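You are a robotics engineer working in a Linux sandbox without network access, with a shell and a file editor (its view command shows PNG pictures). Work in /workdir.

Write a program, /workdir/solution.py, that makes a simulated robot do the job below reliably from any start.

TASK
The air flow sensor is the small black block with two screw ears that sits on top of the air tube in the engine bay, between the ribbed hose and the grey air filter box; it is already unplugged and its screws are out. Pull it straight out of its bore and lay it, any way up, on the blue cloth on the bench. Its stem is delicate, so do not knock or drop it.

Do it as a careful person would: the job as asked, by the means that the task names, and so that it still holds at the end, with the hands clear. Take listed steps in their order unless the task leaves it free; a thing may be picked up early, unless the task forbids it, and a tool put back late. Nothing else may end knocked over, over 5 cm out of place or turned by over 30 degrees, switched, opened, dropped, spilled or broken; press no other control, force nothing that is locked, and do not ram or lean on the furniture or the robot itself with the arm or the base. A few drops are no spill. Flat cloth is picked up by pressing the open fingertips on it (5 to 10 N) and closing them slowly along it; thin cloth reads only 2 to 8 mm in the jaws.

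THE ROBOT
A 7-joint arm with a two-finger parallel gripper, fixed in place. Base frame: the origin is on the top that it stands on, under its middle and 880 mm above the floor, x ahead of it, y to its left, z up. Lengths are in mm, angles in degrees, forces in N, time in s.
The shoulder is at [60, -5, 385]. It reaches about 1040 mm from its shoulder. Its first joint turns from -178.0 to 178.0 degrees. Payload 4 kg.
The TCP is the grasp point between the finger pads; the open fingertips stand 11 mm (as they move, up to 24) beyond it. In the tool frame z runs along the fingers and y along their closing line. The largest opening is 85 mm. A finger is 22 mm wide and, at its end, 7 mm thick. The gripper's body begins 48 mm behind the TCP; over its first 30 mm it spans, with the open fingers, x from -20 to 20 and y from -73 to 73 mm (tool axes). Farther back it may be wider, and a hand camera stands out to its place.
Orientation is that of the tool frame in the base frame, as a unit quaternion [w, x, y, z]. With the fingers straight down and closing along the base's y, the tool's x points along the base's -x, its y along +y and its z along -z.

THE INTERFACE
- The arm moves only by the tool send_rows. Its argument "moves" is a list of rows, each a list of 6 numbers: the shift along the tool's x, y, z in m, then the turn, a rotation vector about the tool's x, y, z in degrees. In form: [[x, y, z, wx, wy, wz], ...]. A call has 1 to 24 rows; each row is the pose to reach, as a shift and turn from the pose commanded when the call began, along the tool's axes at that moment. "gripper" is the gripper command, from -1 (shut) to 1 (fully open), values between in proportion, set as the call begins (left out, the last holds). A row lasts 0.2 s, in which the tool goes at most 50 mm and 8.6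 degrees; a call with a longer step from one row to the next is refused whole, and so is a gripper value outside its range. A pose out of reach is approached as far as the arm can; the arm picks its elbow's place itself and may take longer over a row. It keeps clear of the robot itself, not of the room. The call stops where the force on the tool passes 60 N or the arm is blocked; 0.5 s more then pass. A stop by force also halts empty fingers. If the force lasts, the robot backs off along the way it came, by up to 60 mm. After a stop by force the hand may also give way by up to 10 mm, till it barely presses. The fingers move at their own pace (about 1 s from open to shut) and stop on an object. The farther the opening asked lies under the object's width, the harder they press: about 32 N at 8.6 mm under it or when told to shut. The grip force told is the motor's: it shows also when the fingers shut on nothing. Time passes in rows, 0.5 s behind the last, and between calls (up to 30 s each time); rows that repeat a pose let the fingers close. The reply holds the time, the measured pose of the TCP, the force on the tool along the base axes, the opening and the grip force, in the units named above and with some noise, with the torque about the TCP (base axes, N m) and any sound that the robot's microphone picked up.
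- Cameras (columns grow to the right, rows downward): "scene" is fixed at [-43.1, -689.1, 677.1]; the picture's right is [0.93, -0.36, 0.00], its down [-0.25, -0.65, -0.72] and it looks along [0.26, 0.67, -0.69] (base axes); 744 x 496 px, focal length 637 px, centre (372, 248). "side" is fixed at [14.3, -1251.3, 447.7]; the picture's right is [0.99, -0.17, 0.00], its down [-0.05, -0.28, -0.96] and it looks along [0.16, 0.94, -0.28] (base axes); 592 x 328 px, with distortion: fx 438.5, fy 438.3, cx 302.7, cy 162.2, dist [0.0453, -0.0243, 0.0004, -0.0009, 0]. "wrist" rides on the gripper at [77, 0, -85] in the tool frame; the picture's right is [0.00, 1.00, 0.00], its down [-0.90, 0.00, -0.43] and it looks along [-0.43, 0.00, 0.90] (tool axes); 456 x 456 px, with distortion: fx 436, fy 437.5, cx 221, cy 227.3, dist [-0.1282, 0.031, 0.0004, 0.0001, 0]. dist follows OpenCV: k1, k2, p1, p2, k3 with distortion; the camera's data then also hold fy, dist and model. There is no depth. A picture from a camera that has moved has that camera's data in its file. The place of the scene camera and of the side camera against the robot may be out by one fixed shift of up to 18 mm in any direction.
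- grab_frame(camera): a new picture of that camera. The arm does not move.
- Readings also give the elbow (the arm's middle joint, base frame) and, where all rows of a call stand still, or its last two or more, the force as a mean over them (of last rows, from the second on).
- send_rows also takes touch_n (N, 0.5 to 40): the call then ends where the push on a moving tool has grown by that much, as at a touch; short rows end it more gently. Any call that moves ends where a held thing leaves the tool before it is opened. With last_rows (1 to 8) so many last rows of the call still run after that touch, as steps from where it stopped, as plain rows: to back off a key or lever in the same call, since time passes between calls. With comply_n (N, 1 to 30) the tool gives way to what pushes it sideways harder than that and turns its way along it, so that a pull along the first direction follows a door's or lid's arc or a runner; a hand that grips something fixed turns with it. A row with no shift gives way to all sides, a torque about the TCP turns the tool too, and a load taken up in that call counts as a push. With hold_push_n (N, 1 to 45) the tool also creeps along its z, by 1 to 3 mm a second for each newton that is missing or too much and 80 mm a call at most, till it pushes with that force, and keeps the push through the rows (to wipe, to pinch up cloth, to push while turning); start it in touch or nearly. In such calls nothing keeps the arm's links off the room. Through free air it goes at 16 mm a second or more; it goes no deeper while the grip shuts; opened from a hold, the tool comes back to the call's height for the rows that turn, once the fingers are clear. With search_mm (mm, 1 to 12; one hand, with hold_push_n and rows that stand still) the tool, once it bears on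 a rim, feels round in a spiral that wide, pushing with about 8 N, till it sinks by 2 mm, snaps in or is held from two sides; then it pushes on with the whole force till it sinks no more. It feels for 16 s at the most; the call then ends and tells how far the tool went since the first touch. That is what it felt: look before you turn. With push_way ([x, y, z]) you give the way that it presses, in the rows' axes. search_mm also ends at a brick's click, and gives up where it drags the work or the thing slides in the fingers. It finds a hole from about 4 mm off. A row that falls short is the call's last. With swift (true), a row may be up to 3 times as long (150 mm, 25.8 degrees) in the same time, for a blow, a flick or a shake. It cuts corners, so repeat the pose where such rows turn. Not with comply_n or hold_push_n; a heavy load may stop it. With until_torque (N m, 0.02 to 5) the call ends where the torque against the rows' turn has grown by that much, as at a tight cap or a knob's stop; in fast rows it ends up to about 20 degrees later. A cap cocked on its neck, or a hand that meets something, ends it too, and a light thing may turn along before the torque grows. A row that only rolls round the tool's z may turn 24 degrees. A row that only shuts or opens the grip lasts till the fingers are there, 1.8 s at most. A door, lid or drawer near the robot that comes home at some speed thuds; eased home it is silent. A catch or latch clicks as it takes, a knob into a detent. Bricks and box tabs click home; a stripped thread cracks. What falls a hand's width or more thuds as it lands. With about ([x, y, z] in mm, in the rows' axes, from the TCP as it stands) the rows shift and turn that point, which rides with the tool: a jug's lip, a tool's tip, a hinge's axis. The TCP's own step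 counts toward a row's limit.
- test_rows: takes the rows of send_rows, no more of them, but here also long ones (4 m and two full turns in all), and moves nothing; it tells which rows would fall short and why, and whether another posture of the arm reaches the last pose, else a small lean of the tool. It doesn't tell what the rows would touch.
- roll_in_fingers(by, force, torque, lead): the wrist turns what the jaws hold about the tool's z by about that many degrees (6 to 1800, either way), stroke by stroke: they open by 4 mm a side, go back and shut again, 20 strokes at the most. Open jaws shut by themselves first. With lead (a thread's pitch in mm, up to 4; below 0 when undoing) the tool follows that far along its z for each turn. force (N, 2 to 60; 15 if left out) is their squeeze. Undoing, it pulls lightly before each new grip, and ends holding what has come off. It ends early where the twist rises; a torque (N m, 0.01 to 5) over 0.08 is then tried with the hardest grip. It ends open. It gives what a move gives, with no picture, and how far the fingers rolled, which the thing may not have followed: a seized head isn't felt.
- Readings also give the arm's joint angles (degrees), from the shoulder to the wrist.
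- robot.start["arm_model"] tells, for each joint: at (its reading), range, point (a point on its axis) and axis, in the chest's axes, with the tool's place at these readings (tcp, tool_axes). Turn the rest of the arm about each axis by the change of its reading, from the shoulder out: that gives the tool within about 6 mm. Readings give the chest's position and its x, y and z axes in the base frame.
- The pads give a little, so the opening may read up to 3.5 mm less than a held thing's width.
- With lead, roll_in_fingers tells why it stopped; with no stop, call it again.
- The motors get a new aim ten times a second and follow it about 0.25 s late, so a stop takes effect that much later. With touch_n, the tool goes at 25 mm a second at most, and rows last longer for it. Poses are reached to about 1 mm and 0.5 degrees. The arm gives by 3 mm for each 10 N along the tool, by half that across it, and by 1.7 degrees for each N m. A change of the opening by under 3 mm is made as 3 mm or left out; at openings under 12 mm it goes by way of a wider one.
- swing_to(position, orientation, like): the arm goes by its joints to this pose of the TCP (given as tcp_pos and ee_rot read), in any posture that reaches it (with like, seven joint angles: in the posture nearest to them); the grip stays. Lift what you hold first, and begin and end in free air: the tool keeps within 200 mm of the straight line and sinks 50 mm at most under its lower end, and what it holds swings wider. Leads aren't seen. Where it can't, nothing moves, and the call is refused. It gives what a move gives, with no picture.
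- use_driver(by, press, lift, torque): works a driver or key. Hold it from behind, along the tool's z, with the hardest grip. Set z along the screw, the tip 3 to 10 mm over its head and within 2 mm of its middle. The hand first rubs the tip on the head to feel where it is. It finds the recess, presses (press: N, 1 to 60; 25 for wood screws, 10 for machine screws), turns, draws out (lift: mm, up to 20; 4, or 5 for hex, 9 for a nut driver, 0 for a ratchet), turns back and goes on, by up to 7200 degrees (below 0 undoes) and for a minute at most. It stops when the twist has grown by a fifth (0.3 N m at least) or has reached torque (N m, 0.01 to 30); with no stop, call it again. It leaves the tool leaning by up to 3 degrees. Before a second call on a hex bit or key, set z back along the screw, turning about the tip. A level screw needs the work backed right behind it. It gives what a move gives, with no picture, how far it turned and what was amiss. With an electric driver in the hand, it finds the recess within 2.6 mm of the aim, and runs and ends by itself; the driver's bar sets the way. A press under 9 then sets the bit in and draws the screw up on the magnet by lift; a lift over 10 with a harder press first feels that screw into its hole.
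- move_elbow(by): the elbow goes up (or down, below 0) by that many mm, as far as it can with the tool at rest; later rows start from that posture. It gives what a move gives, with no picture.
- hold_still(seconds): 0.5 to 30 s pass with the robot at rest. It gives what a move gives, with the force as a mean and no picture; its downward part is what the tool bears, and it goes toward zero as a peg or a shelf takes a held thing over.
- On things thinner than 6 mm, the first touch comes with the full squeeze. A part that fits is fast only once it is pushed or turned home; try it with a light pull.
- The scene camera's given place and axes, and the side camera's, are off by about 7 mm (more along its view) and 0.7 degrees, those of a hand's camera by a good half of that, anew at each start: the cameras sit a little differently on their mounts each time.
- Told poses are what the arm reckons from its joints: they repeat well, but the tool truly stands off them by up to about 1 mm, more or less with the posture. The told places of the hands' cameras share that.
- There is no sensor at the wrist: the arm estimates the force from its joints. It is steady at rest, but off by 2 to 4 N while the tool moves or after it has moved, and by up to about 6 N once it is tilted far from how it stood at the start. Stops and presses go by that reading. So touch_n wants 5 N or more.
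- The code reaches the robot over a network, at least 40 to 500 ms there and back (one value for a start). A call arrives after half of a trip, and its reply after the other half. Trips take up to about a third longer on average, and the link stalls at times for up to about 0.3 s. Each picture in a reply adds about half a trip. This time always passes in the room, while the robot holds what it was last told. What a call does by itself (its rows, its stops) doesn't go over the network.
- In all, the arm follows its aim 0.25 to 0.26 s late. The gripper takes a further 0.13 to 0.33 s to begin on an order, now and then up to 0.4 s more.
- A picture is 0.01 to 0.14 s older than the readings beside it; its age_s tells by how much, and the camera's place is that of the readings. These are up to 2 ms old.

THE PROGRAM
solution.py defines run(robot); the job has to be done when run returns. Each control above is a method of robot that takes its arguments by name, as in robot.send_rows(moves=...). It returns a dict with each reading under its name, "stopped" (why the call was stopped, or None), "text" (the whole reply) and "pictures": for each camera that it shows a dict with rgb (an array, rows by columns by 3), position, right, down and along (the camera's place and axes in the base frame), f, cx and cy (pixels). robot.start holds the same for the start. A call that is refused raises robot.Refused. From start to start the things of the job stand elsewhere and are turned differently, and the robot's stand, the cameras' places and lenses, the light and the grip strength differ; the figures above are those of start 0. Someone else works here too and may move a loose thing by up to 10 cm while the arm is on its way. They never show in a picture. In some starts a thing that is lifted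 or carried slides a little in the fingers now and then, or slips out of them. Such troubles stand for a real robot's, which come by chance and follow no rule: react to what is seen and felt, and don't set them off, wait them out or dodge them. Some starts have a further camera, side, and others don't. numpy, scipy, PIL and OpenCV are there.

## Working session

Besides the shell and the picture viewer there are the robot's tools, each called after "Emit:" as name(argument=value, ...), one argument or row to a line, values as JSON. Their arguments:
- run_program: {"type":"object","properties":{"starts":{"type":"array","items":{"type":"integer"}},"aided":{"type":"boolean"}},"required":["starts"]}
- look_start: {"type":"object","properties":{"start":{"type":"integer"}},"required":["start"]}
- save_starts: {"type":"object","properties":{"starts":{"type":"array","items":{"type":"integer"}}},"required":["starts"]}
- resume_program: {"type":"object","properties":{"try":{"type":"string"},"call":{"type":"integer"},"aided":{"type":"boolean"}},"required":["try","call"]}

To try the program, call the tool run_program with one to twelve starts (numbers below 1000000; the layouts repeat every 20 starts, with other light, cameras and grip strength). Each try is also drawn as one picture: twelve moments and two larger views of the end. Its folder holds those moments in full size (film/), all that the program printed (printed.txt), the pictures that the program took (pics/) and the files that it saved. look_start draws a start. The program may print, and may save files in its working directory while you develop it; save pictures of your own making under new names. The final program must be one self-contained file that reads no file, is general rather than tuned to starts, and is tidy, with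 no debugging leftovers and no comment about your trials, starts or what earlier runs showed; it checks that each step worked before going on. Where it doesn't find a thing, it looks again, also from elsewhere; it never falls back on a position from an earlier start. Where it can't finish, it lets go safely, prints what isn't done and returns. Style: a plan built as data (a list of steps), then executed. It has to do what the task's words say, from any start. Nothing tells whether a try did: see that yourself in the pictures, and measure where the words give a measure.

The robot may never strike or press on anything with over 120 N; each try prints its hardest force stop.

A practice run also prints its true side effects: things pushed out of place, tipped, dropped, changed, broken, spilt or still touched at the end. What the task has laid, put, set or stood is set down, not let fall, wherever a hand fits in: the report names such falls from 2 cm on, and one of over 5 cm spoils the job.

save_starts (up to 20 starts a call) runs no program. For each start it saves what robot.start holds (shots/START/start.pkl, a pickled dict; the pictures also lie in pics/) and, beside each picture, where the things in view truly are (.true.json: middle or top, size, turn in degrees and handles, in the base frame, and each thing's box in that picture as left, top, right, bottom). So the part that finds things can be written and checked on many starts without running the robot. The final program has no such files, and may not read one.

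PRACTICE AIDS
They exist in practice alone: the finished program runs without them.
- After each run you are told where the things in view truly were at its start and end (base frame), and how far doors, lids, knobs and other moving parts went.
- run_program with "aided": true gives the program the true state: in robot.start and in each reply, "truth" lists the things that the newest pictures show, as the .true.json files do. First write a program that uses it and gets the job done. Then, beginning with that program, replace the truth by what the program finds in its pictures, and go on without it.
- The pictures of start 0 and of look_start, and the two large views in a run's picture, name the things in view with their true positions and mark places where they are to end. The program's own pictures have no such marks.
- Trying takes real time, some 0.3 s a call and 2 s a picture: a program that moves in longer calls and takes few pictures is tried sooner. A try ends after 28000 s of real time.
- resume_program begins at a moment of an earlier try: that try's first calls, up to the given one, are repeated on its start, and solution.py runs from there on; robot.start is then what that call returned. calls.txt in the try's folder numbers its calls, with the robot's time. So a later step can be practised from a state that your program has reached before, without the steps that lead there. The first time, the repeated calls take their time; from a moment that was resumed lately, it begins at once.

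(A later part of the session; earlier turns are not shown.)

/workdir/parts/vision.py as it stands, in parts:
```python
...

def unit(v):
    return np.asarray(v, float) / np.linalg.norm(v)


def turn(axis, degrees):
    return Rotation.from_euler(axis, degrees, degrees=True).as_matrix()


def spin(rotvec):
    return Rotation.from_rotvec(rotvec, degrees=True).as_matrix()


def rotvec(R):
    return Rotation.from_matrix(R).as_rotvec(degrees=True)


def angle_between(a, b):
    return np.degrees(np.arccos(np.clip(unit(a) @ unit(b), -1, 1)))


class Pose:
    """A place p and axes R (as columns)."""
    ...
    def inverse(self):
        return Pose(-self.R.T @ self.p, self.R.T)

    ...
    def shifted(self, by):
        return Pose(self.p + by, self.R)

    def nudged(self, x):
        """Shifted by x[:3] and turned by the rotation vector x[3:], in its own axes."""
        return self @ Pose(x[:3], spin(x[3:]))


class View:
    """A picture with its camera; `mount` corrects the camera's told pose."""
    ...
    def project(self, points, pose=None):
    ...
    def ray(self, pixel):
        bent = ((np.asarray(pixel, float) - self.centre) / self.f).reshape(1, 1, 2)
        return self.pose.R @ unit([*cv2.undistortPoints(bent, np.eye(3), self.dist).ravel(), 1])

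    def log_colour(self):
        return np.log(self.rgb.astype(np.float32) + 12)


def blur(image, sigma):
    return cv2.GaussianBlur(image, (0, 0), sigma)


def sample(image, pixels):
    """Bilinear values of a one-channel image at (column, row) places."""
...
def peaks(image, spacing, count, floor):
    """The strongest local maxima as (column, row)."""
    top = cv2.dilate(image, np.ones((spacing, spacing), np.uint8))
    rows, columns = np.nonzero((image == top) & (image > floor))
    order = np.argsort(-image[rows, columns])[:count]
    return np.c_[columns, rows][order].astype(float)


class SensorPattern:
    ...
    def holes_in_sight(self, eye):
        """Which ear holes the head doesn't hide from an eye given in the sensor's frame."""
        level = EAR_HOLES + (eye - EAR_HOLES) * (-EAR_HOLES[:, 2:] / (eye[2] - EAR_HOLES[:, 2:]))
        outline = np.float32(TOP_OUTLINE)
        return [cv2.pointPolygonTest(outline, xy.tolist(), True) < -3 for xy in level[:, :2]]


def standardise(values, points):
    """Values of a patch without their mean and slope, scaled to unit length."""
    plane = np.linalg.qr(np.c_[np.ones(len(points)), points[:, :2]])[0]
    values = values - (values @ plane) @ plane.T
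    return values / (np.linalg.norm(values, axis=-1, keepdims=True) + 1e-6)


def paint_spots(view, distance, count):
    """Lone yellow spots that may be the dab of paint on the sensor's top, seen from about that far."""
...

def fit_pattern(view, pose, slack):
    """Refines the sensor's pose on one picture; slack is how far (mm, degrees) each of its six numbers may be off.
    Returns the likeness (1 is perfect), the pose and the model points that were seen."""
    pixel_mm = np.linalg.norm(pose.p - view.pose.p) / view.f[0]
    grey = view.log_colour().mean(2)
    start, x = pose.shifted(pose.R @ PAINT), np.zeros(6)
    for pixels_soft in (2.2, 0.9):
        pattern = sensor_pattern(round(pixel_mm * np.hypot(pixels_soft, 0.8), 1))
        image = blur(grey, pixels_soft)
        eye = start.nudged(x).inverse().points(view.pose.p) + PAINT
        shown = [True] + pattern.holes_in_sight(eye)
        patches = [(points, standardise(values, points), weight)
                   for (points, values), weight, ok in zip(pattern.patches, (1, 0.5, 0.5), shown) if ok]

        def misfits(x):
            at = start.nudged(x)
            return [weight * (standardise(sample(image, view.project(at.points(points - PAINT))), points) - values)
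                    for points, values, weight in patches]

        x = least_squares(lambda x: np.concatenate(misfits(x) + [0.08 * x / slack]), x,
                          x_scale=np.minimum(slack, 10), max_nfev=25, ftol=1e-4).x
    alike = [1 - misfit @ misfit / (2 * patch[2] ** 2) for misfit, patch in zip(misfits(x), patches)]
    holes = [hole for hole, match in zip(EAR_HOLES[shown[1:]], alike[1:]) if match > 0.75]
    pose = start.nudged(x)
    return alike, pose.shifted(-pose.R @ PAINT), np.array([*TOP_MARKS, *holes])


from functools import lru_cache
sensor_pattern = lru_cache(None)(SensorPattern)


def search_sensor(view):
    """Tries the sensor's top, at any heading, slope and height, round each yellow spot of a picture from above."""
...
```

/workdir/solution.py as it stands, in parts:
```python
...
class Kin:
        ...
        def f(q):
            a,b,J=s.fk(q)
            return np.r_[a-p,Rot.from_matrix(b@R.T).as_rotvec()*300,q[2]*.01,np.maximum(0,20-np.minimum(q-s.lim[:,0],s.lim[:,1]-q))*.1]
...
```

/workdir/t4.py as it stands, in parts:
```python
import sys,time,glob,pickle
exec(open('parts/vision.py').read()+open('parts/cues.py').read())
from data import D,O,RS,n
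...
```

View /workdir/pics/v.png

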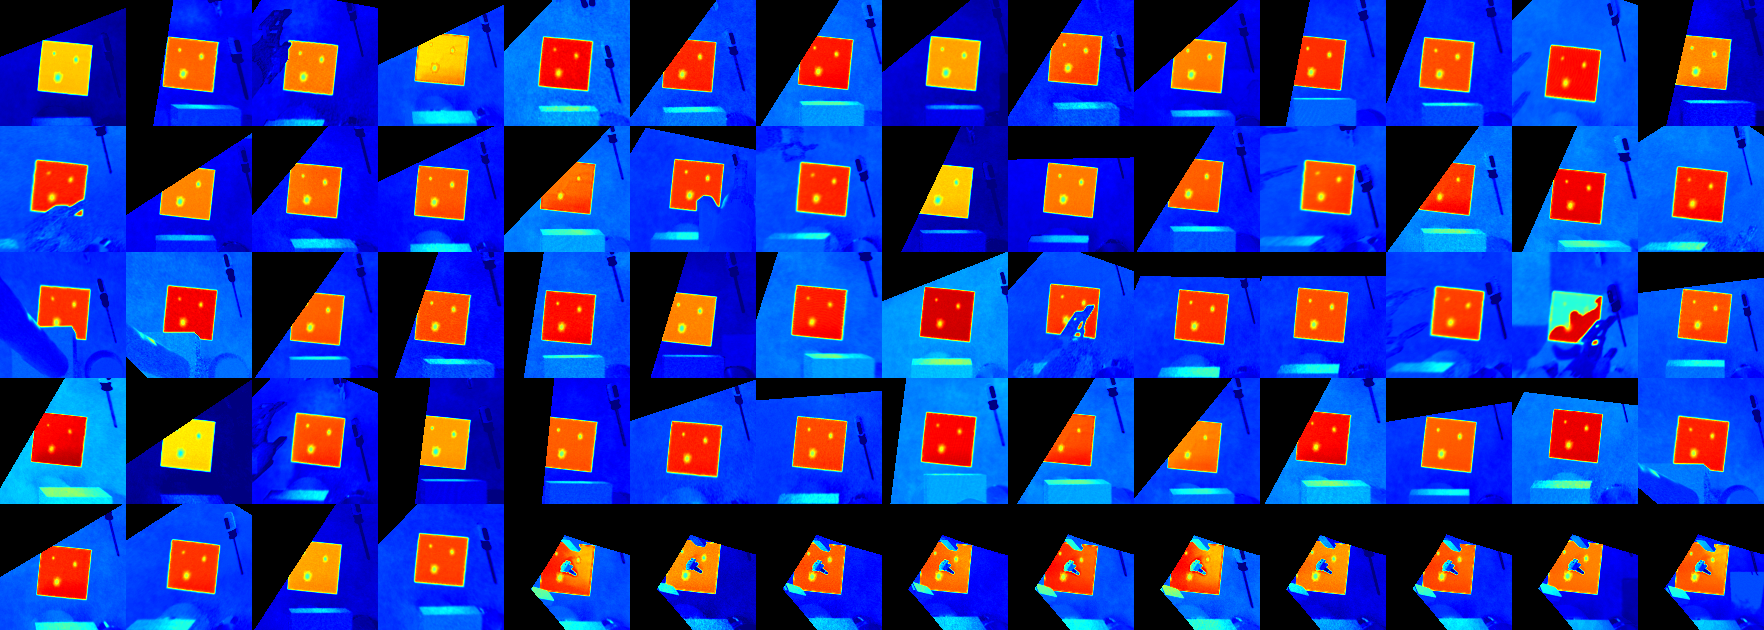

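```bash
cd /workdir; python3 - <<'E'
v=open('parts/vision.py').read()
a=v.index('def unit(v)');b=v.index('def fit_pattern')
core=v[a:b]
head='''"""Pulls the air flow sensor out of its bore and lays it on its side on the blue cloth.

Lengths are in mm, angles in degrees and forces in N; the bench top is at z = 0.
"""
from collections import namedtuple
from functools import lru_cache

import cv2
import numpy as np
from scipy.optimize import least_squares
from scipy.spatial.transform import Rotation

UP = np.array([0.0, 0.0, 1.0])

# The sensor in its own frame: origin on the labelled top, x along the lettering,
# y away from the socket, z out of the bore.
TOP_OUTLINE = [(-20.5, 8), (-13, 15.3), (-8, 16.6), (8.5, 16.2), (11, 13.8),
               (14, -12.3), (-14.5, -11.8), (-17.2, -9.7)]
TOP_DISCS = [((5.4, 9.8), 2.7), ((-5.5, 11.3), 1.1)]
TOP_LETTERS = [("MF 42", (-11.9, 6.3), (4.6, 1.7)), ("204817-5520", (-14.3, -0.7), (8.7, -4.0))]
PAINT_OUTLINE = [(-1.2, -5.6), (1.2, -6.2), (2.3, -9.5), (-0.8, -7.8)]
PAINT = np.array([0.45, -7.4, 0.0])
TOP_MARKS = np.array([PAINT, [5.4, 9.8, 0], [-5.5, 11.3, 0], [-11, 1, 0], [6, -2, 0]])
EAR_HOLES = np.array([[-19.8, 19.7, -9.6], [19.5, -10.1, -9.6]])
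HOLE_RADIUS = 2.15
SENSOR_MIDDLE = np.array([-3.0, 3.0, -25.0])
STEM_LENGTH = 46
# It lies steadily on one ear, a corner of the socket and the end of the stem.
REST_DOWN = np.array([-0.939, -0.205, -0.277])
REST_HEIGHT = 22.5

# The pads take the back of the head and the end of the socket, leaning away from the filter box.
GRIP_TIPS = np.array([3.0, -3.7, -12.0])
GRIP_LEAN = 15
GRIP_WIDTH = 40
GRIP_GAP = 57

FULL_OPENING = 85
TIPS_BEYOND_TCP = 22.7
CAMERA_PLACE = np.array([77.0, 0.0, -85.0])
CAMERA_PITCH = 25.5
FIRST_JOINT = np.array([60.0, 0.0, 0.0])
TRAVEL_HEIGHT = 260
CARRY_HEIGHT = 135
BAY_LEVEL = -50


# ---------------------------------------------------------------- geometry

'''
core=core.replace("def blur(image","# ---------------------------------------------------------------- pictures\n\ndef blur(image")
core=core.replace("def standardise","sensor_pattern = lru_cache(None)(SensorPattern)\n\n\ndef standardise")
open('parts/a_core.py','w').write(head+core)
E
cat > parts/b_find.py <<'E'
Sighting = namedtuple("Sighting", "view likeness pose points")


def fit_pattern(view, pose, slack):
    """Refines the sensor's pose on one picture; slack says how far each of its six numbers may be off."""
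    pixel_mm = np.linalg.norm(pose.p - view.pose.p) / view.f[0]
    grey = view.log_colour().mean(2)
    start, x, slack = pose.shifted(pose.R @ PAINT), np.zeros(6), np.array(slack, float)
    for softness in (2.2, 0.9):
        pattern = sensor_pattern(max(0.3, round(pixel_mm * np.hypot(softness, 0.8), 1)))
        image = blur(grey, softness)
        shown = pattern.holes_in_sight(start.nudged(x).inverse().points(view.pose.p) + PAINT)
        patches = [(points, standardise(values, points), weight)
                   for (points, values), weight, use in zip(pattern.patches, (1, 0.5, 0.5), [True, *shown]) if use]

        def misfits(x):
            at = start.nudged(x)
            return [weight * (standardise(sample(image, view.project(at.points(points - PAINT))), points) - values)
                    for points, values, weight in patches]

        x = least_squares(lambda x: np.concatenate(misfits(x) + [0.08 * x / slack]), x,
                          x_scale=np.minimum(slack, 10), max_nfev=25, ftol=1e-4).x
    top, *holes = [1 - misfit @ misfit / (2 * weight ** 2) for misfit, (_, _, weight) in zip(misfits(x), patches)]
    seen = [hole for hole, likeness in zip(EAR_HOLES[shown], holes) if likeness > 0.75]
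    pose = start.nudged(x)
    return Sighting(view, top, pose.shifted(-pose.R @ PAINT), np.array([*TOP_MARKS, *seen]))


def best_sighting(sightings, least):
    return max((s for s in sightings if s.likeness > least), key=lambda s: s.likeness, default=None)


def search_sensor(view):
    """Tries the sensor's top, at any heading, slope and height, round each yellow spot of a picture from above."""
    slopes = [np.eye(3)] + [spin(turn("z", way) @ [20, 0, 0]) for way in range(0, 360, 60)]
    turns = np.array([slope @ turn("z", heading) for slope in slopes for heading in range(0, 360, 6)])
    pattern, image = sensor_pattern(1.7), blur(view.log_colour().mean(2), 1.7)
    patches = [(np.einsum("hij,nj->hni", turns, points - PAINT), points, weight * standardise(values, points))
               for (points, values), weight in zip(pattern.patches, (1, 0.25, 0.25))]
    height = view.pose.p[2] - BAY_LEVEL

    def best_guess(ray):
        places = view.pose.p + np.outer(height / -ray[2] * 1.08 ** np.arange(-4, 4), ray)
        scores = np.array([sum(standardise(sample(image, view.project(place + offsets)), points) @ values
                               for offsets, points, values in patches) for place in places])
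        i, j = np.unravel_index(scores.argmax(), scores.shape)
        return scores[i, j], Pose(places[i] - turns[j] @ PAINT, turns[j])

    guesses = sorted((best_guess(view.ray(spot)) for spot in paint_spots(view, height, 12)), key=lambda g: -g[0])
    return best_sighting([fit_pattern(view, pose, (10, 10, 30, 20, 20, 10)) for _, pose in guesses[:3]], 0.7)


def track_sensor(view, guesses, within, slack, least):
    """The sensor in a picture, given guesses at its pose that may be `within` that far off."""
    sightings = []
    spots = paint_spots(view, np.linalg.norm(guesses[0].p - view.pose.p), 10)
    for guess in guesses:
        paint = guess.points(PAINT) - view.pose.p
        shifts = [view.ray(spot) * np.linalg.norm(paint) - paint for spot in spots]
        shifts = [shift for shift in shifts if np.linalg.norm(shift) < within][:2] or [np.zeros(3)]
        sightings += [fit_pattern(view, guess.shifted(shift), slack) for shift in shifts]
    return best_sighting(sightings, least)


def combine(sightings):
    """The sensor's pose and the hand camera's mounting error that explain all sightings, and the misfit in pixels.
    Each posture may be a little off; the pose is given as the last one tells it."""
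    first = sightings[0].pose
    pixels = [s.view.project(s.pose.points(s.points)) for s in sightings]

    def misfit(x):
        pose, mount, shifts = first.nudged(x[:6]), x[6:12], x[12:].reshape(-1, 3)
        return np.concatenate([(s.view.project(pose.points(s.points), s.view.told.shifted(shift).nudged(mount)) - seen).ravel()
                               for s, seen, shift in zip(sightings, pixels, shifts)])

    x = least_squares(lambda x: np.r_[misfit(x) / 0.3, x[6:9] / 5, x[9:12] / 0.5, x[12:] / 0.4],
                      np.zeros(12 + 3 * len(sightings))).x
    return first.nudged(x[:6]).shifted(-x[-3:]), x[6:12], np.sqrt(np.mean(misfit(x) ** 2))


class Ground:
    """A level grid of places, on which pictures are laid out flat."""

    def __init__(self, level, cell):
        line = np.arange(-850, 850, cell)
        self.cell = cell
        self.points = np.stack(np.meshgrid(line, line, [level]), -1)[:, :, 0] + FIRST_JOINT
        self.radius, self.azimuth = polar(self.points)

    def flatten(self, view, image):
        """The image on the grid, and which cells the picture covers."""
        pixels = view.project(self.points).astype(np.float32)
        covered = np.all((pixels > 1) & (pixels < np.array(image.shape[1::-1]) - 2), -1)
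        covered &= (self.points - view.pose.p) @ view.pose.R[:, 2] > 50
        return cv2.remap(image, pixels, None, cv2.INTER_LINEAR, borderMode=cv2.BORDER_REPLICATE), covered

    def depth_inside(self, mask):
        return cv2.distanceTransform(mask.astype(np.uint8), cv2.DIST_L2, 5) * self.cell

    def regions(self, mask, least_area):
        _, labels, stats, _ = cv2.connectedComponentsWithStats(mask.astype(np.uint8))
        return [labels == i for i in range(1, len(stats)) if stats[i, cv2.CC_STAT_AREA] * self.cell ** 2 > least_area]


def ribbed_places(view, count):
    """Where a picture shows a row of dark ribs, as the air hose has, ahead of the robot; the clearest first."""
    ground = Ground(BAY_LEVEL, 2.0)
    grey, covered = ground.flatten(view, view.log_colour().mean(2))
    detail = blur(grey, 0.6) - blur(grey, 3)
    detail /= np.sqrt(blur(detail ** 2, 3) + 0.03 ** 2)
    ribs = np.zeros_like(grey)
    for heading in range(0, 180, 12):
        along = (ground.points @ turn("z", heading)[:, 0]).astype(np.float32)
        for pitch in (10, 11.5, 13.3):
            phase = 2 * np.pi / pitch * along
            ribs = np.maximum(ribs, np.hypot(blur(detail * np.cos(phase), 8), blur(detail * np.sin(phase), 8)))
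    ribs *= covered & (blur(grey, 8) < np.log(140))
    ribs *= (ground.radius > 250) & (ground.radius < 700) & (abs(ground.azimuth) < 60)
    return [ground.points[int(row), int(column)] for column, row in peaks(ribs, 101, count, 0.1)]


BENCH = Ground(1.0, 3.0)
Cloth = namedtuple("Cloth", "outline things spot room")


def blue_cells(view):
    """The cells of the bench that show the cloth's blue, in shade or washed out by sun, and those in view."""
    colour, covered = BENCH.flatten(view, blur(view.log_colour(), 1))
    blueness, brightness = colour[..., 2] - colour[..., 0], np.exp(colour[..., 2]) - 12
    blue = (blueness > 0.3) & (blueness < 1.05) & (brightness > 60) | (blueness > 0.12) & (brightness > 240)
    return blue & covered & (BENCH.radius < 750), covered


def see_cloth(view):
    """The cloth's outline, what lies on it or hides it, and a clear spot near its middle; None if there is none."""
    blue = BENCH.depth_inside(blue_cells(view)[0]) > BENCH.cell
    region = max(BENCH.regions(blue, 6000), key=lambda r: BENCH.depth_inside(r).max(), default=None)
    if region is None:
        return None
    hull = cv2.convexHull(cv2.findNonZero(region.astype(np.uint8)))
    outline = cv2.fillConvexPoly(np.zeros(region.shape, np.uint8), hull, 1) > 0
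    things = BENCH.regions(BENCH.depth_inside(outline & ~region) > BENCH.cell, 500)
    room = BENCH.depth_inside(outline & ~np.any(things, 0))
    roomy = BENCH.points[room >= min(60, room.max())]
    spot = roomy[np.linalg.norm(roomy - BENCH.points[outline].mean(0), axis=1).argmin()]
    return Cloth(outline, things, spot, room.max()) if room.max() > 30 else None


E
cat > parts/c_job.py <<'E'
# ---------------------------------------------------------------- the arm

class Setback(Exception):
    """A step didn't work; `resume` is the step to go on from, if there is one."""

    def __init__(self, why, resume=None):
        super().__init__(why)
        self.resume = resume


def looking_at(target, distance, heading, lean, frame=np.eye(3)):
    """The tool pose whose camera faces a target from the side `heading` of a frame's z axis.
    With no lean the fingers point down that axis; with a lean of CAMERA_PITCH the camera does."""
    R = frame @ turn("z", heading) @ turn("y", 180 - lean) @ turn("z", 180)
    sight = turn("y", -CAMERA_PITCH) @ UP
    return Pose(target - R @ (CAMERA_PLACE + distance * sight), R)


class Arm:
    def __init__(self, robot):
        self.robot, self.state, self.mount = robot, robot.start, np.zeros(6)

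    @property
    def pose(self):
        w, x, y, z = self.state["ee_rot"]
        return Pose(self.state["tcp_pos"], Rotation.from_quat([x, y, z, w]).as_matrix())

    @property
    def last_joint(self):
        return self.state["joint angles"][6]

    def look(self, camera="wrist"):
        picture = self.robot.grab_frame(camera=camera)["pictures"][camera]
        return View(picture, self.mount) if camera == "wrist" else View(picture)

    def follow(self, poses, **options):
        """Runs through tool poses, one a row; False if something stopped it."""
        for first in range(0, len(poses), 24):
            here = self.pose.inverse()
            steps = [here @ pose for pose in poses[first:first + 24]]
            rows = [np.r_[step.p / 1000, rotvec(step.R)].tolist() for step in steps]
            self.state = self.robot.send_rows(moves=rows, **options)
            miss = (here @ self.pose).inverse() @ steps[-1]
            if self.state["stopped"] or np.linalg.norm(miss.p) > 8 or np.linalg.norm(rotvec(miss.R)) > 1.5:
                return False
        return True

    def slide(self, by, step, **options):
        """A straight move at an even pace."""
        start, count = self.pose, int(np.ceil(np.linalg.norm(by) / step))
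        return self.follow([start.shifted(by * i / count) for i in range(1, count + 1)], **options)

    def move(self, goal, step=40, **options):
        """An eased move round the robot's base, rolling the way that keeps the last joint off its ends."""
        start = self.pose
        (r0, a0), (r1, a1) = polar(start.p), polar(goal.p)
        _, _, z, w = Rotation.from_matrix(start.R.T @ goal.R).as_quat()
        roll = np.degrees(2 * np.arctan2(z, w))
        roll += 360 * np.round((self.last_joint - roll - (a1 - a0)) / 360) * (abs(wrapped(roll)) > 10)
        roll = wrapped(roll) if abs(wrapped(roll)) <= 10 else roll
        tilt = rotvec(goal.R @ turn("z", -roll) @ start.R.T)
        length = np.linalg.norm([r1 - r0, max(r0, r1) * np.radians(a1 - a0), goal.p[2] - start.p[2]])
        count = int(np.ceil(1.5 * max(length / step, (abs(roll) + np.linalg.norm(tilt)) / 7, 1)))
        eased = [t * t * (3 - 2 * t) for t in np.arange(1, count + 1) / count]
        return self.follow([Pose(place(r0 + (r1 - r0) * s, a0 + (a1 - a0) * s, start.p[2] + (goal.p[2] - start.p[2]) * s),
                                 spin(tilt * s) @ start.R @ turn("z", roll * s)) for s in eased + [1]], **options)

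    def reach(self, goal, resume, step=40, **options):
        if not self.move(goal, step, **options):
            raise Setback(f"the hand stopped short ({self.state['stopped'] or 'out of reach'})", resume)

    def rise_to(self, height, step=30):
        if self.pose.p[2] < height - 3:
            self.move(self.pose.shifted(UP * (height - self.pose.p[2])), step)

    def look_down_on(self, target):
        """A picture from high above a place, taken with the elbow up; None if the arm can't get there."""
        self.rise_to(TRAVEL_HEIGHT)
        radius, azimuth = polar(target)
        goal = looking_at(place(np.clip(radius, 330, 600), azimuth, 0), 360, azimuth + 225, CAMERA_PITCH)
        x, y, z, w = Rotation.from_matrix(goal.R).as_quat().tolist()
        try:
            self.state = self.robot.swing_to(position=goal.p.tolist(), orientation=[w, x, y, z],
                                             like=[float(azimuth), 45, 0, 75, 15, 80, -145])
        except self.robot.Refused:
            return None
        return self.look()

    def raise_elbow(self):
        try:
            self.state = self.robot.move_elbow(by=250)
        except self.robot.Refused:
            pass

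    def set_opening(self, width):
        self.follow([self.pose] * 3, gripper=2 * width / FULL_OPENING - 1)

    def force(self):
        self.state = self.robot.hold_still(seconds=0.5)
        return np.array(self.state["ft_force"])

    def holds_something(self):
        return self.state["grip_force"] > 10 and self.state["width"] > 8


# ---------------------------------------------------------------- the job

class Job:
    """What is known so far."""

    def __init__(self, robot):
        self.arm = Arm(robot)
        self.cloth = None
        self.sensor = None      # its pose in the bore
        self.hold = None        # its pose in the tool frame
        self.side = 1           # from which side the hand comes to the cloth
        self.pulled = False

    def grip_pose(self):
        R = turn("y", GRIP_LEAN) @ turn("x", 180)
        return self.sensor @ Pose(GRIP_TIPS - TIPS_BEYOND_TCP * R[:, 2], R)

    def lay_pose(self):
        """The tool pose that rests the held sensor on the cloth, with the hand camera uppermost."""
        spot, down = self.cloth.spot, unit(self.hold.R @ REST_DOWN)
        ahead = unit(UP - down * down[2])
        heading = turn("z", polar(spot)[1] + 180 - 50 * self.side)[:, 0]
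        R = np.c_[heading, -UP, np.cross(heading, -UP)] @ np.c_[ahead, down, np.cross(ahead, down)].T
        p = spot - R @ self.hold.points(SENSOR_MIDDLE)
        p[2] = REST_HEIGHT - (R @ self.hold.p)[2]
        return Pose(p, R)

    def hover_pose(self):
        """Behind and above the lay pose, where the hand camera sees the whole cloth past the sensor."""
        lay = self.lay_pose()
        return lay.shifted(-190 * lay.R[:, 2])

    def check_held(self):
        if not self.arm.holds_something():
            raise Setback("the sensor has slipped out of the fingers", find_sensor)

    def carry(self, goal, resume, step=30, **options):
        try:
            self.arm.reach(goal, resume, step, **options)
        finally:
            self.check_held()

    def update_hold(self, view):
        """Takes in how the sensor sits in the fingers now; False if the picture doesn't tell."""
        tool = self.arm.pose
        guesses = [tool @ self.hold.nudged(np.r_[0, 0, 0, 0, pivot, 0]) for pivot in (0, -12, 12)]
        seen = track_sensor(view, guesses, 20, (5, 1, 5, 2, 10, 2), 0.55)
        if seen is None or len(seen.points) == len(TOP_MARKS):
            return False
        hold = tool.inverse() @ seen.pose
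        change = self.hold.inverse() @ hold
        print("HOLD", round(seen.likeness, 2), change.p.round(1), rotvec(change.R).round(1))
        if np.linalg.norm(change.p[::2]) > 3 or np.linalg.norm(rotvec(change.R)) > 3:
            print("The sensor has shifted in the fingers; allowing for it.")
            self.hold = hold
        return True


def find_cloth(job):
    arm = job.arm

    def views():
        yield View(arm.robot.start["pictures"]["scene"])
        for azimuth in sorted(range(-100, 101, 40), key=lambda a: abs(a - polar(arm.pose.p)[1])):
            yield arm.look_down_on(place(350, azimuth, 0))
            yield arm.look("scene")

    job.cloth = next(filter(None, (see_cloth(view) for view in views() if view)), None)
    if job.cloth is None:
        raise Setback("no blue cloth is to be seen")


def find_sensor(job):
    """Looks down on what may be the ribbed hose, then on the rest of the bay."""
    arm = job.arm
    job.pulled = False
    arm.set_opening(FULL_OPENING)

    def targets():
        yield from ribbed_places(View(arm.robot.start["pictures"]["scene"]), 2)
        yield from ribbed_places(arm.look("scene"), 2)
        yield from (place(radius, azimuth, 0) for azimuth in (0, -22, 22, -44, 44) for radius in (420, 600))

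    for target in targets():
        view = arm.look_down_on(target)
        seen = view and search_sensor(view)
        if seen:
            print("SEEN", round(seen.likeness, 2), seen.pose.p.round(), target.round())
            job.sensor = seen.pose
            return
    raise Setback("the sensor is nowhere to be seen")


def measure_sensor(job):
    """Close pictures from all round give the bore's axis, free of the hand camera's mounting error."""
    arm = job.arm
    towards_camera = job.sensor.R.T @ arm.pose.R[:, 0]
    heading = np.degrees(np.arctan2(towards_camera[1], towards_camera[0]))
    way = 1 if arm.last_joint < 0 else -1
    sightings = []
    for distance, further, lean in CLOSE_LOOKS:
        goal = looking_at(job.sensor.p, distance, heading + way * further, lean, job.sensor.R)
        arm.reach(goal, find_sensor)
        seen = track_sensor(arm.look(), [job.sensor], 25, (5, 5, 15, 10, 10, 6), 0.62)
        print("LOOK", seen and (round(seen.likeness, 2), len(seen.points)), arm.state["joint angles"])
        if seen:
            sightings.append(seen)
            job.sensor, arm.mount, _ = combine(sightings)
    arm.raise_elbow()
    arm.reach(job.grip_pose().shifted(55 * job.sensor.R[:, 2]), find_sensor)
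    seen = track_sensor(arm.look(), [job.sensor], 10, (5, 5, 15, 10, 10, 6), 0.62)
    if seen is None or len(sightings) < 3:
        raise Setback("the sensor doesn't show clearly from close by", find_sensor)
    job.sensor, arm.mount, misfit = combine(sightings + [seen])
    print("POSE", round(seen.likeness, 2), job.sensor.p.round(1), job.sensor.R[:, 2].round(3), job.sensor.R[:, 0].round(3), arm.mount.round(1), round(misfit, 2))
    if misfit > 0.8:
        raise Setback("the pictures of the sensor disagree", find_sensor)


def grip_sensor(job):
    arm, grip = job.arm, job.grip_pose()
    arm.reach(grip.shifted(25 * job.sensor.R[:, 2]), find_sensor, 15, gripper=2 * GRIP_GAP / FULL_OPENING - 1)
    arm.reach(grip, find_sensor, 3, touch_n=8)
    free = arm.force()
    arm.set_opening(0)
    if not arm.holds_something() or abs(arm.state["width"] - GRIP_WIDTH) > 4:
        raise Setback(f"the fingers shut to {arm.state['width']} mm, which isn't the sensor's width", find_sensor)
    for _ in range(3):
        sideways = (arm.force() - free) @ grip.R[:, 1]
        print("GRIP", arm.state["width"], round(sideways, 1), (arm.pose.p - grip.p).round(1))
        if abs(sideways) < 3.5:
            break
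        arm.slide(grip.R[:, 1] * np.clip(0.15 * sideways, -1.5, 1.5), 0.5)
    job.hold = arm.pose.inverse() @ job.sensor


def pull_out(job):
    """Slowly past the seal, then on along the bore's axis till the stem is well clear."""
    arm, axis = job.arm, job.sensor.R[:, 2]
    for length, step, limit in ((8, 1, 45), (STEM_LENGTH + 17, 3.5, 15)):
        went = arm.slide(axis * length, step, touch_n=limit)
        job.check_held()
        if not went:
            raise Setback("the sensor binds in its bore", find_sensor)
    job.pulled = True
    job.carry(arm.pose.shifted(UP * max(20, CARRY_HEIGHT - arm.pose.p[2])), None)


def carry_to_cloth(job):
    """Turns the sensor on its side on the way, and looks at the cloth afresh, since it may have been moved."""
    arm = job.arm
    job.side = 1 if arm.last_joint > 0 else -1
    job.carry(job.hover_pose(), None)
    arm.raise_elbow()
    for _ in range(4):
        view, aimed_at = arm.look(), job.cloth.spot
        job.update_hold(view)
        cloth = see_cloth(view) or see_cloth(arm.look("scene"))
        if cloth:
            print("CLOTH", cloth.spot, round(cloth.room), aimed_at)
            job.cloth = cloth
            if cloth.room > 45 and np.linalg.norm(cloth.spot - aimed_at) < 40:
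                return
        job.carry(job.hover_pose().shifted(UP * (0 if cloth else 80)), None)
    raise Setback("no clear spot on the cloth is to be seen")


def come_down(job):
    """Stops just above the spot, to see that the cloth and the hold are as they were."""
    arm = job.arm
    job.carry(job.lay_pose().shifted(35 * UP), carry_to_cloth)
    view = arm.look()
    blue, covered = blue_cells(view)
    beyond_sensor = covered & (view.project(BENCH.points)[..., 1] < 0.4 * len(view.rgb))
    expected = job.cloth.outline & ~np.any(job.cloth.things, 0)
    changed = (blue != expected)[beyond_sensor].sum() * BENCH.cell ** 2
    print("CHANGED", changed)
    if changed > 4000:
        raise Setback("the cloth has been moved", carry_to_cloth)
    margin = 10 if job.update_hold(view) else 25
    job.carry(job.lay_pose().shifted(margin * UP), carry_to_cloth, 4, touch_n=8)


def touch_down(job):
    """Creeps down till the cloth bears the sensor; a touch at an unexpected height has to repeat itself."""
    arm, expected, last = job.arm, job.lay_pose().p[2], np.inf
    for _ in range(4):
        went = arm.slide(UP * (expected - 12 - arm.pose.p[2]), 0.6, touch_n=5)
        job.check_held()
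        height = arm.pose.p[2]
        print("TOUCH", went, round(height - expected, 1))
        if went:
            break
        if abs(height - expected) < 3 or abs(height - last) < 1.5:
            return
        last = height
        arm.slide(3 * UP, 1)
    raise Setback("the cloth isn't felt under the sensor", carry_to_cloth)


def let_go(job):
    arm = job.arm
    arm.set_opening(GRIP_GAP)
    if arm.state["width"] < GRIP_GAP - 4:
        raise Setback("the fingers haven't opened", let_go)
    arm.slide(-40 * arm.pose.R[:, 2], 5)
    arm.move(job.hover_pose(), gripper=1)


def check_result(job):
    """Something of the sensor's size has to lie at the spot, with cloth all round it."""
    arm = job.arm
    for rise in (0, 100):
        arm.rise_to(arm.pose.p[2] + rise)
        cloth = see_cloth(arm.look())
        for thing in cloth.things if cloth else []:
            off = np.linalg.norm(BENCH.points[thing].mean(0) - job.cloth.spot)
            print("THING", round(off), thing.sum() * BENCH.cell ** 2, BENCH.depth_inside(cloth.outline)[thing].min())
            if off < 60 and BENCH.depth_inside(cloth.outline)[thing].min() > 8:
                return
    raise Setback("the sensor isn't seen lying on the cloth")


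# Distance, turn round the sensor and lean of each close picture.
CLOSE_LOOKS = [(210, 0, 25), (170, 15, 0), (180, 110, 0), (185, 185, 28), (170, 240, 0)]

PLAN = [
    ("find the cloth", find_cloth),
    ("find the sensor", find_sensor),
    ("measure how it sits", measure_sensor),
    ("grip it", grip_sensor),
    ("pull it out of its bore", pull_out),
    ("carry it to the cloth", carry_to_cloth),
    ("bring it down", come_down),
    ("rest it on the cloth", touch_down),
    ("let go", let_go),
    ("check that it lies on the cloth", check_result),
]


def run(robot):
    job, actions, index = Job(robot), [action for _, action in PLAN], 0
    while index < len(PLAN):
        name, action = PLAN[index]
        try:
            action(job)
            index += 1
        except Setback as setback:
            print(f"Could not {name}: {setback}.", job.arm.state["text"])
            return
    print("The sensor lies on the cloth and the hand is clear.")
E
python3 - <<'E'
s=open('/workdir/parts/a_core.py').read()
s=s.replace('''def angle_between(a, b):
    return np.degrees(np.arccos(np.clip(unit(a) @ unit(b), -1, 1)))
''','''def wrapped(degrees):
    return (degrees + 180) % 360 - 180


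def polar(points):
    """Radius and azimuth about the arm's first joint."""
    d = points - FIRST_JOINT
    return np.hypot(d[..., 0], d[..., 1]), np.degrees(np.arctan2(d[..., 1], d[..., 0]))


def place(radius, azimuth, height):
    return FIRST_JOINT + turn("z", azimuth) @ [radius, 0, height]
''')
open('/workdir/parts/a_core.py','w').write(s)
s=open('/workdir/parts/c_job.py').read()
s=s.replace('turn("y", 180 - lean) @ turn("z", 180)','turn("y", -lean) @ turn("x", 180)')
open('/workdir/parts/c_job.py','w').write(s)
E
cat parts/a_core.py parts/b_find.py parts/c_job.py > solution.py
cat > t5.py <<'E'
import glob,pickle,time
from solution import *
from dev_head import view
np.set_printoptions(precision=1,suppress=True)
p,R=view([500,-100,0],200,25,20);g=looking_at(np.array([500,-100,0]),200,205,20);print(p-g.p,abs(R-g.R).max())
o=[]
for s in sorted(int(x.split('/')[1]) for x in glob.glob('shots/*')):
    st=pickle.load(open(f'shots/{s}/start.pkl','rb'));v=View(st['pictures']['scene'])
    t=time.time();c=see_cloth(v);t1=time.time();r=ribbed_places(v,2);t2=time.time()
    o.append('%d c%d/%d r%d'%(s,np.linalg.norm(c.spot-[40,-260,1]),c.room,np.linalg.norm(r[0][:2]-[516,-188])) if c else f'{s} none')
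print(' | '.join(o),t1-t,t2-t1)
E
python3 t5.py
```

```text
[0. 0. 0.] 2.220446049250313e-16
0 c20/99 r139 | 1 c9/99 r129 | 2 c25/99 r156 | 3 c13/92 r106 | 4 c6/99 r137 | 5 c19/84 r155 | 6 c31/92 r106 | 7 c34/98 r114 | 8 c23/98 r111 | 9 c20/94 r136 | 10 c8/90 r138 | 11 c10/99 r133 | 12 c40/102 r308 | 13 c13/94 r115 | 14 c24/92 r127 | 15 c28/81 r150 | 16 c7/99 r132 | 17 c16/99 r135 | 18 c20/76 r128 | 19 c23/75 r109 | 120 c16/99 r114 | 121 c27/78 r126 | 122 c4/99 r134 | 123 c12/80 r138 | 124 c20/99 r109 | 125 c16/75 r147 | 126 c29/102 r145 | 127 c22/101 r147 | 128 c18/78 r107 | 129 c13/90 r109 | 130 c29/84 r128 | 131 c12/99 r131 | 132 c12/99 r129 | 133 c20/89 r153 | 134 c11/99 r114 | 135 c10/100 r119 | 136 c880/79 r105 | 137 c20/99 r124 | 138 c8/99 r129 | 139 c34/97 r111 | 7340 c8/85 r136 | 7341 c16/97 r124 | 7342 c14/100 r138 | 7343 c22/86 r141 | 7344 c911/90 r121 | 7345 c17/90 r141 | 7346 c20/93 r145 | 7347 c31/101 r150 | 7348 c10/99 r136 | 7349 c16/100 r111 | 7350 c16/72 r119 | 7351 c31/78 r161 | 7352 c10/91 r106 | 7353 c13/99 r144 | 7354 c20/97 r111 | 7355 c10/91 r97 | 7356 c22/100 r141 | 7357 c19/96 r648 | 7358 c14/83 r122 | 7359 c29/98 r104 0.03138256072998047 1.3932349681854248
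```

```bash
cd /workdir && ls && wc -l parts/*.py && cat parts/a_core.py
```

```text
ba.py
data.py
dev2.py
dev_head.py
geo.py
kin.py
mont.py
ortho.py
parts
pics
runs
shots
show.py
solution.py
start0
sweep.py
t1.py
t2.py
t3.py
t4.py
t5.py
  220 parts/a_core.py
  148 parts/b_find.py
  356 parts/c_job.py
   35 parts/cues.py
  227 parts/vision.py
  986 total
"""Pulls the air flow sensor out of its bore and lays it on its side on the blue cloth.

Lengths are in mm, angles in degrees and forces in N; the bench top is at z = 0.
"""
from collections import namedtuple
from functools import lru_cache

import cv2
import numpy as np
from scipy.optimize import least_squares
from scipy.spatial.transform import Rotation

UP = np.array([0.0, 0.0, 1.0])

# The sensor in its own frame: origin on the labelled top, x along the lettering,
# y away from the socket, z out of the bore.
TOP_OUTLINE = [(-20.5, 8), (-13, 15.3), (-8, 16.6), (8.5, 16.2), (11, 13.8),
               (14, -12.3), (-14.5, -11.8), (-17.2, -9.7)]
TOP_DISCS = [((5.4, 9.8), 2.7), ((-5.5, 11.3), 1.1)]
TOP_LETTERS = [("MF 42", (-11.9, 6.3), (4.6, 1.7)), ("204817-5520", (-14.3, -0.7), (8.7, -4.0))]
PAINT_OUTLINE = [(-1.2, -5.6), (1.2, -6.2), (2.3, -9.5), (-0.8, -7.8)]
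PAINT = np.array([0.45, -7.4, 0.0])
TOP_MARKS = np.array([PAINT, [5.4, 9.8, 0], [-5.5, 11.3, 0], [-11, 1, 0], [6, -2, 0]])
EAR_HOLES = np.array([[-19.8, 19.7, -9.6], [19.5, -10.1, -9.6]])
HOLE_RADIUS = 2.15
SENSOR_MIDDLE = np.array([-3.0, 3.0, -25.0])
STEM_LENGTH = 46
# It lies steadily on one ear, a corner of the socket and the end of the stem.
REST_DOWN = np.array([-0.939, -0.205, -0.277])
REST_HEIGHT = 22.5

# The pads take the back of the head and the end of the socket, leaning away from the filter box.
GRIP_TIPS = np.array([3.0, -3.7, -12.0])
GRIP_LEAN = 15
GRIP_WIDTH = 40
GRIP_GAP = 57

FULL_OPENING = 85
TIPS_BEYOND_TCP = 22.7
CAMERA_PLACE = np.array([77.0, 0.0, -85.0])
CAMERA_PITCH = 25.5
FIRST_JOINT = np.array([60.0, 0.0, 0.0])
TRAVEL_HEIGHT = 260
CARRY_HEIGHT = 135
BAY_LEVEL = -50


# ---------------------------------------------------------------- geometry

def unit(v):
    return np.asarray(v, float) / np.linalg.norm(v)


def turn(axis, degrees):
    return Rotation.from_euler(axis, degrees, degrees=True).as_matrix()


def spin(rotvec):
    return Rotation.from_rotvec(rotvec, degrees=True).as_matrix()


def rotvec(R):
    return Rotation.from_matrix(R).as_rotvec(degrees=True)


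def wrapped(degrees):
    return (degrees + 180) % 360 - 180


def polar(points):
    """Radius and azimuth about the arm's first joint."""
    d = points - FIRST_JOINT
    return np.hypot(d[..., 0], d[..., 1]), np.degrees(np.arctan2(d[..., 1], d[..., 0]))


def place(radius, azimuth, height):
    return FIRST_JOINT + turn("z", azimuth) @ [radius, 0, height]


class Pose:
    """A place p and axes R (as columns)."""

    def __init__(self, p, R):
        self.p, self.R = np.asarray(p, float), np.asarray(R, float)

    def __matmul__(self, other):
        return Pose(self.p + self.R @ other.p, self.R @ other.R)

    def inverse(self):
        return Pose(-self.R.T @ self.p, self.R.T)

    def points(self, local):
        return np.asarray(local, float) @ self.R.T + self.p

    def shifted(self, by):
        return Pose(self.p + by, self.R)

    def nudged(self, x):
        """Shifted by x[:3] and turned by the rotation vector x[3:], in its own axes."""
        return self @ Pose(x[:3], spin(x[3:]))


class View:
    """A picture with its camera; `mount` corrects the camera's told pose."""

    def __init__(self, picture, mount=np.zeros(6)):
        self.rgb = picture["rgb"]
        axes = np.array([picture["right"], picture["down"], picture["along"]], float).T
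        self.told = Pose(picture["position"], Rotation.from_matrix(axes).as_matrix())
        self.pose = self.told.nudged(mount)
        self.f = np.array([picture["f"], picture.get("fy", picture["f"])], float)
        self.centre = np.array([picture["cx"], picture["cy"]], float)
        self.dist = np.array(picture.get("dist", np.zeros(5)), float)

    def project(self, points, pose=None):
        pose = pose or self.pose
        q = (points - pose.p) @ pose.R
        depth = np.maximum(q[..., 2], 1.0)
        x, y = np.clip(q[..., 0] / depth, -1.2, 1.2), np.clip(q[..., 1] / depth, -1.2, 1.2)
        k1, k2, p1, p2, k3 = self.dist
        r = x * x + y * y
        gain = 1 + r * (k1 + r * (k2 + r * k3))
        bent = [x * gain + 2 * p1 * x * y + p2 * (r + 2 * x * x),
                y * gain + 2 * p2 * x * y + p1 * (r + 2 * y * y)]
        return np.stack(bent, -1) * self.f + self.centre

    def ray(self, pixel):
        bent = ((np.asarray(pixel, float) - self.centre) / self.f).reshape(1, 1, 2)
        return self.pose.R @ unit([*cv2.undistortPoints(bent, np.eye(3), self.dist).ravel(), 1])

    def log_colour(self):
        return np.log(self.rgb.astype(np.float32) + 12)


# ---------------------------------------------------------------- pictures

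def blur(image, sigma):
    return cv2.GaussianBlur(image, (0, 0), sigma)


def sample(image, pixels):
    """Bilinear values of a one-channel image at (column, row) places."""
    limit = np.array(image.shape[::-1]) - 1.001
    pixels = np.clip(pixels, 0, limit)
    whole = pixels.astype(int)
    u, v = whole[..., 0], whole[..., 1]
    a, b = pixels[..., 0] - u, pixels[..., 1] - v
    return ((image[v, u] * (1 - a) + image[v, u + 1] * a) * (1 - b)
            + (image[v + 1, u] * (1 - a) + image[v + 1, u + 1] * a) * b)


def peaks(image, spacing, count, floor):
    """The strongest local maxima as (column, row)."""
    top = cv2.dilate(image, np.ones((spacing, spacing), np.uint8))
    rows, columns = np.nonzero((image == top) & (image > floor))
    order = np.argsort(-image[rows, columns])[:count]
    return np.c_[columns, rows][order].astype(float)


class SensorPattern:
    """The marks on the sensor's top and its ear holes, as patches of expected brightness."""
    SCALE, HALF = 10, 25

    def __init__(self, softness):
        size = 2 * self.HALF * self.SCALE
        self.top = np.zeros((size, size), np.float32)
        cv2.fillPoly(self.top, [self.pixels(TOP_OUTLINE)], 1)
        marks = np.zeros_like(self.top)
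        for centre, radius in TOP_DISCS:
            cv2.circle(marks, self.pixels(centre).tolist(), round(radius * self.SCALE), 1, -1)
        for text, first, last in TOP_LETTERS:
            ink = np.zeros((100, 700), np.uint8)
            cv2.putText(ink, text, (10, 80), cv2.FONT_HERSHEY_SIMPLEX, 2, 255, 6)
            x, y, w, h = cv2.boundingRect(ink)
            (left, upper), (right, lower) = self.pixels([first, last])
            marks[upper:lower, left:right] = cv2.resize(ink[y:y + h, x:x + w], (right - left, lower - upper)) / 300
        cv2.fillPoly(marks, [self.pixels(PAINT_OUTLINE)], 2)
        marks = blur(marks, softness * self.SCALE)

        step = 1.2 * softness
        line = np.arange(-self.HALF + 1, self.HALF - 1, step)
        grid = np.stack(np.meshgrid(line, line, [0.0]), -1).reshape(-1, 3)
        inset = cv2.distanceTransform(self.top.astype(np.uint8), cv2.DIST_L2, 5) / self.SCALE
        face = grid[sample(inset, self.pixels(grid[:, :2])) > 1.5 + softness]
        self.patches = [(face, sample(marks, self.pixels(face[:, :2])))]
        radius = np.linalg.norm(grid, axis=1)
        near = radius < 4.2
        self.patches += [(hole + grid[near], np.tanh((radius[near] - HOLE_RADIUS) / (1.3 * softness)))
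                         for hole in EAR_HOLES]

    def pixels(self, xy):
        return np.round((np.asarray(xy) * [1, -1] + self.HALF) * self.SCALE).astype(np.int32)

    def holes_in_sight(self, eye):
        """Which ear holes the head doesn't hide from an eye given in the sensor's frame."""
        level = EAR_HOLES + (eye - EAR_HOLES) * (-EAR_HOLES[:, 2:] / (eye[2] - EAR_HOLES[:, 2:]))
        outline = np.float32(TOP_OUTLINE)
        return [cv2.pointPolygonTest(outline, xy.tolist(), True) < -3 for xy in level[:, :2]]


sensor_pattern = lru_cache(None)(SensorPattern)


def standardise(values, points):
    """Values of a patch without their mean and slope, scaled to unit length."""
    plane = np.linalg.qr(np.c_[np.ones(len(points)), points[:, :2]])[0]
    values = values - (values @ plane) @ plane.T
    return values / (np.linalg.norm(values, axis=-1, keepdims=True) + 1e-6)


def paint_spots(view, distance, count):
    """Lone yellow spots that may be the dab of paint on the sensor's top, seen from about that far."""
    per_mm = view.f[0] / distance
    colour = view.log_colour()
    yellow = blur(colour[..., :2].mean(2) - colour[..., 2] + 0.3 * colour[..., 1], 0.9 * per_mm)
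    radius = round(4 * per_mm)
    ring = cv2.circle(np.zeros((2 * radius + 1,) * 2, np.uint8), (radius, radius), radius, 1)
    return peaks(yellow - cv2.dilate(yellow, ring), 2 * radius + 1, count, 0.02)
```

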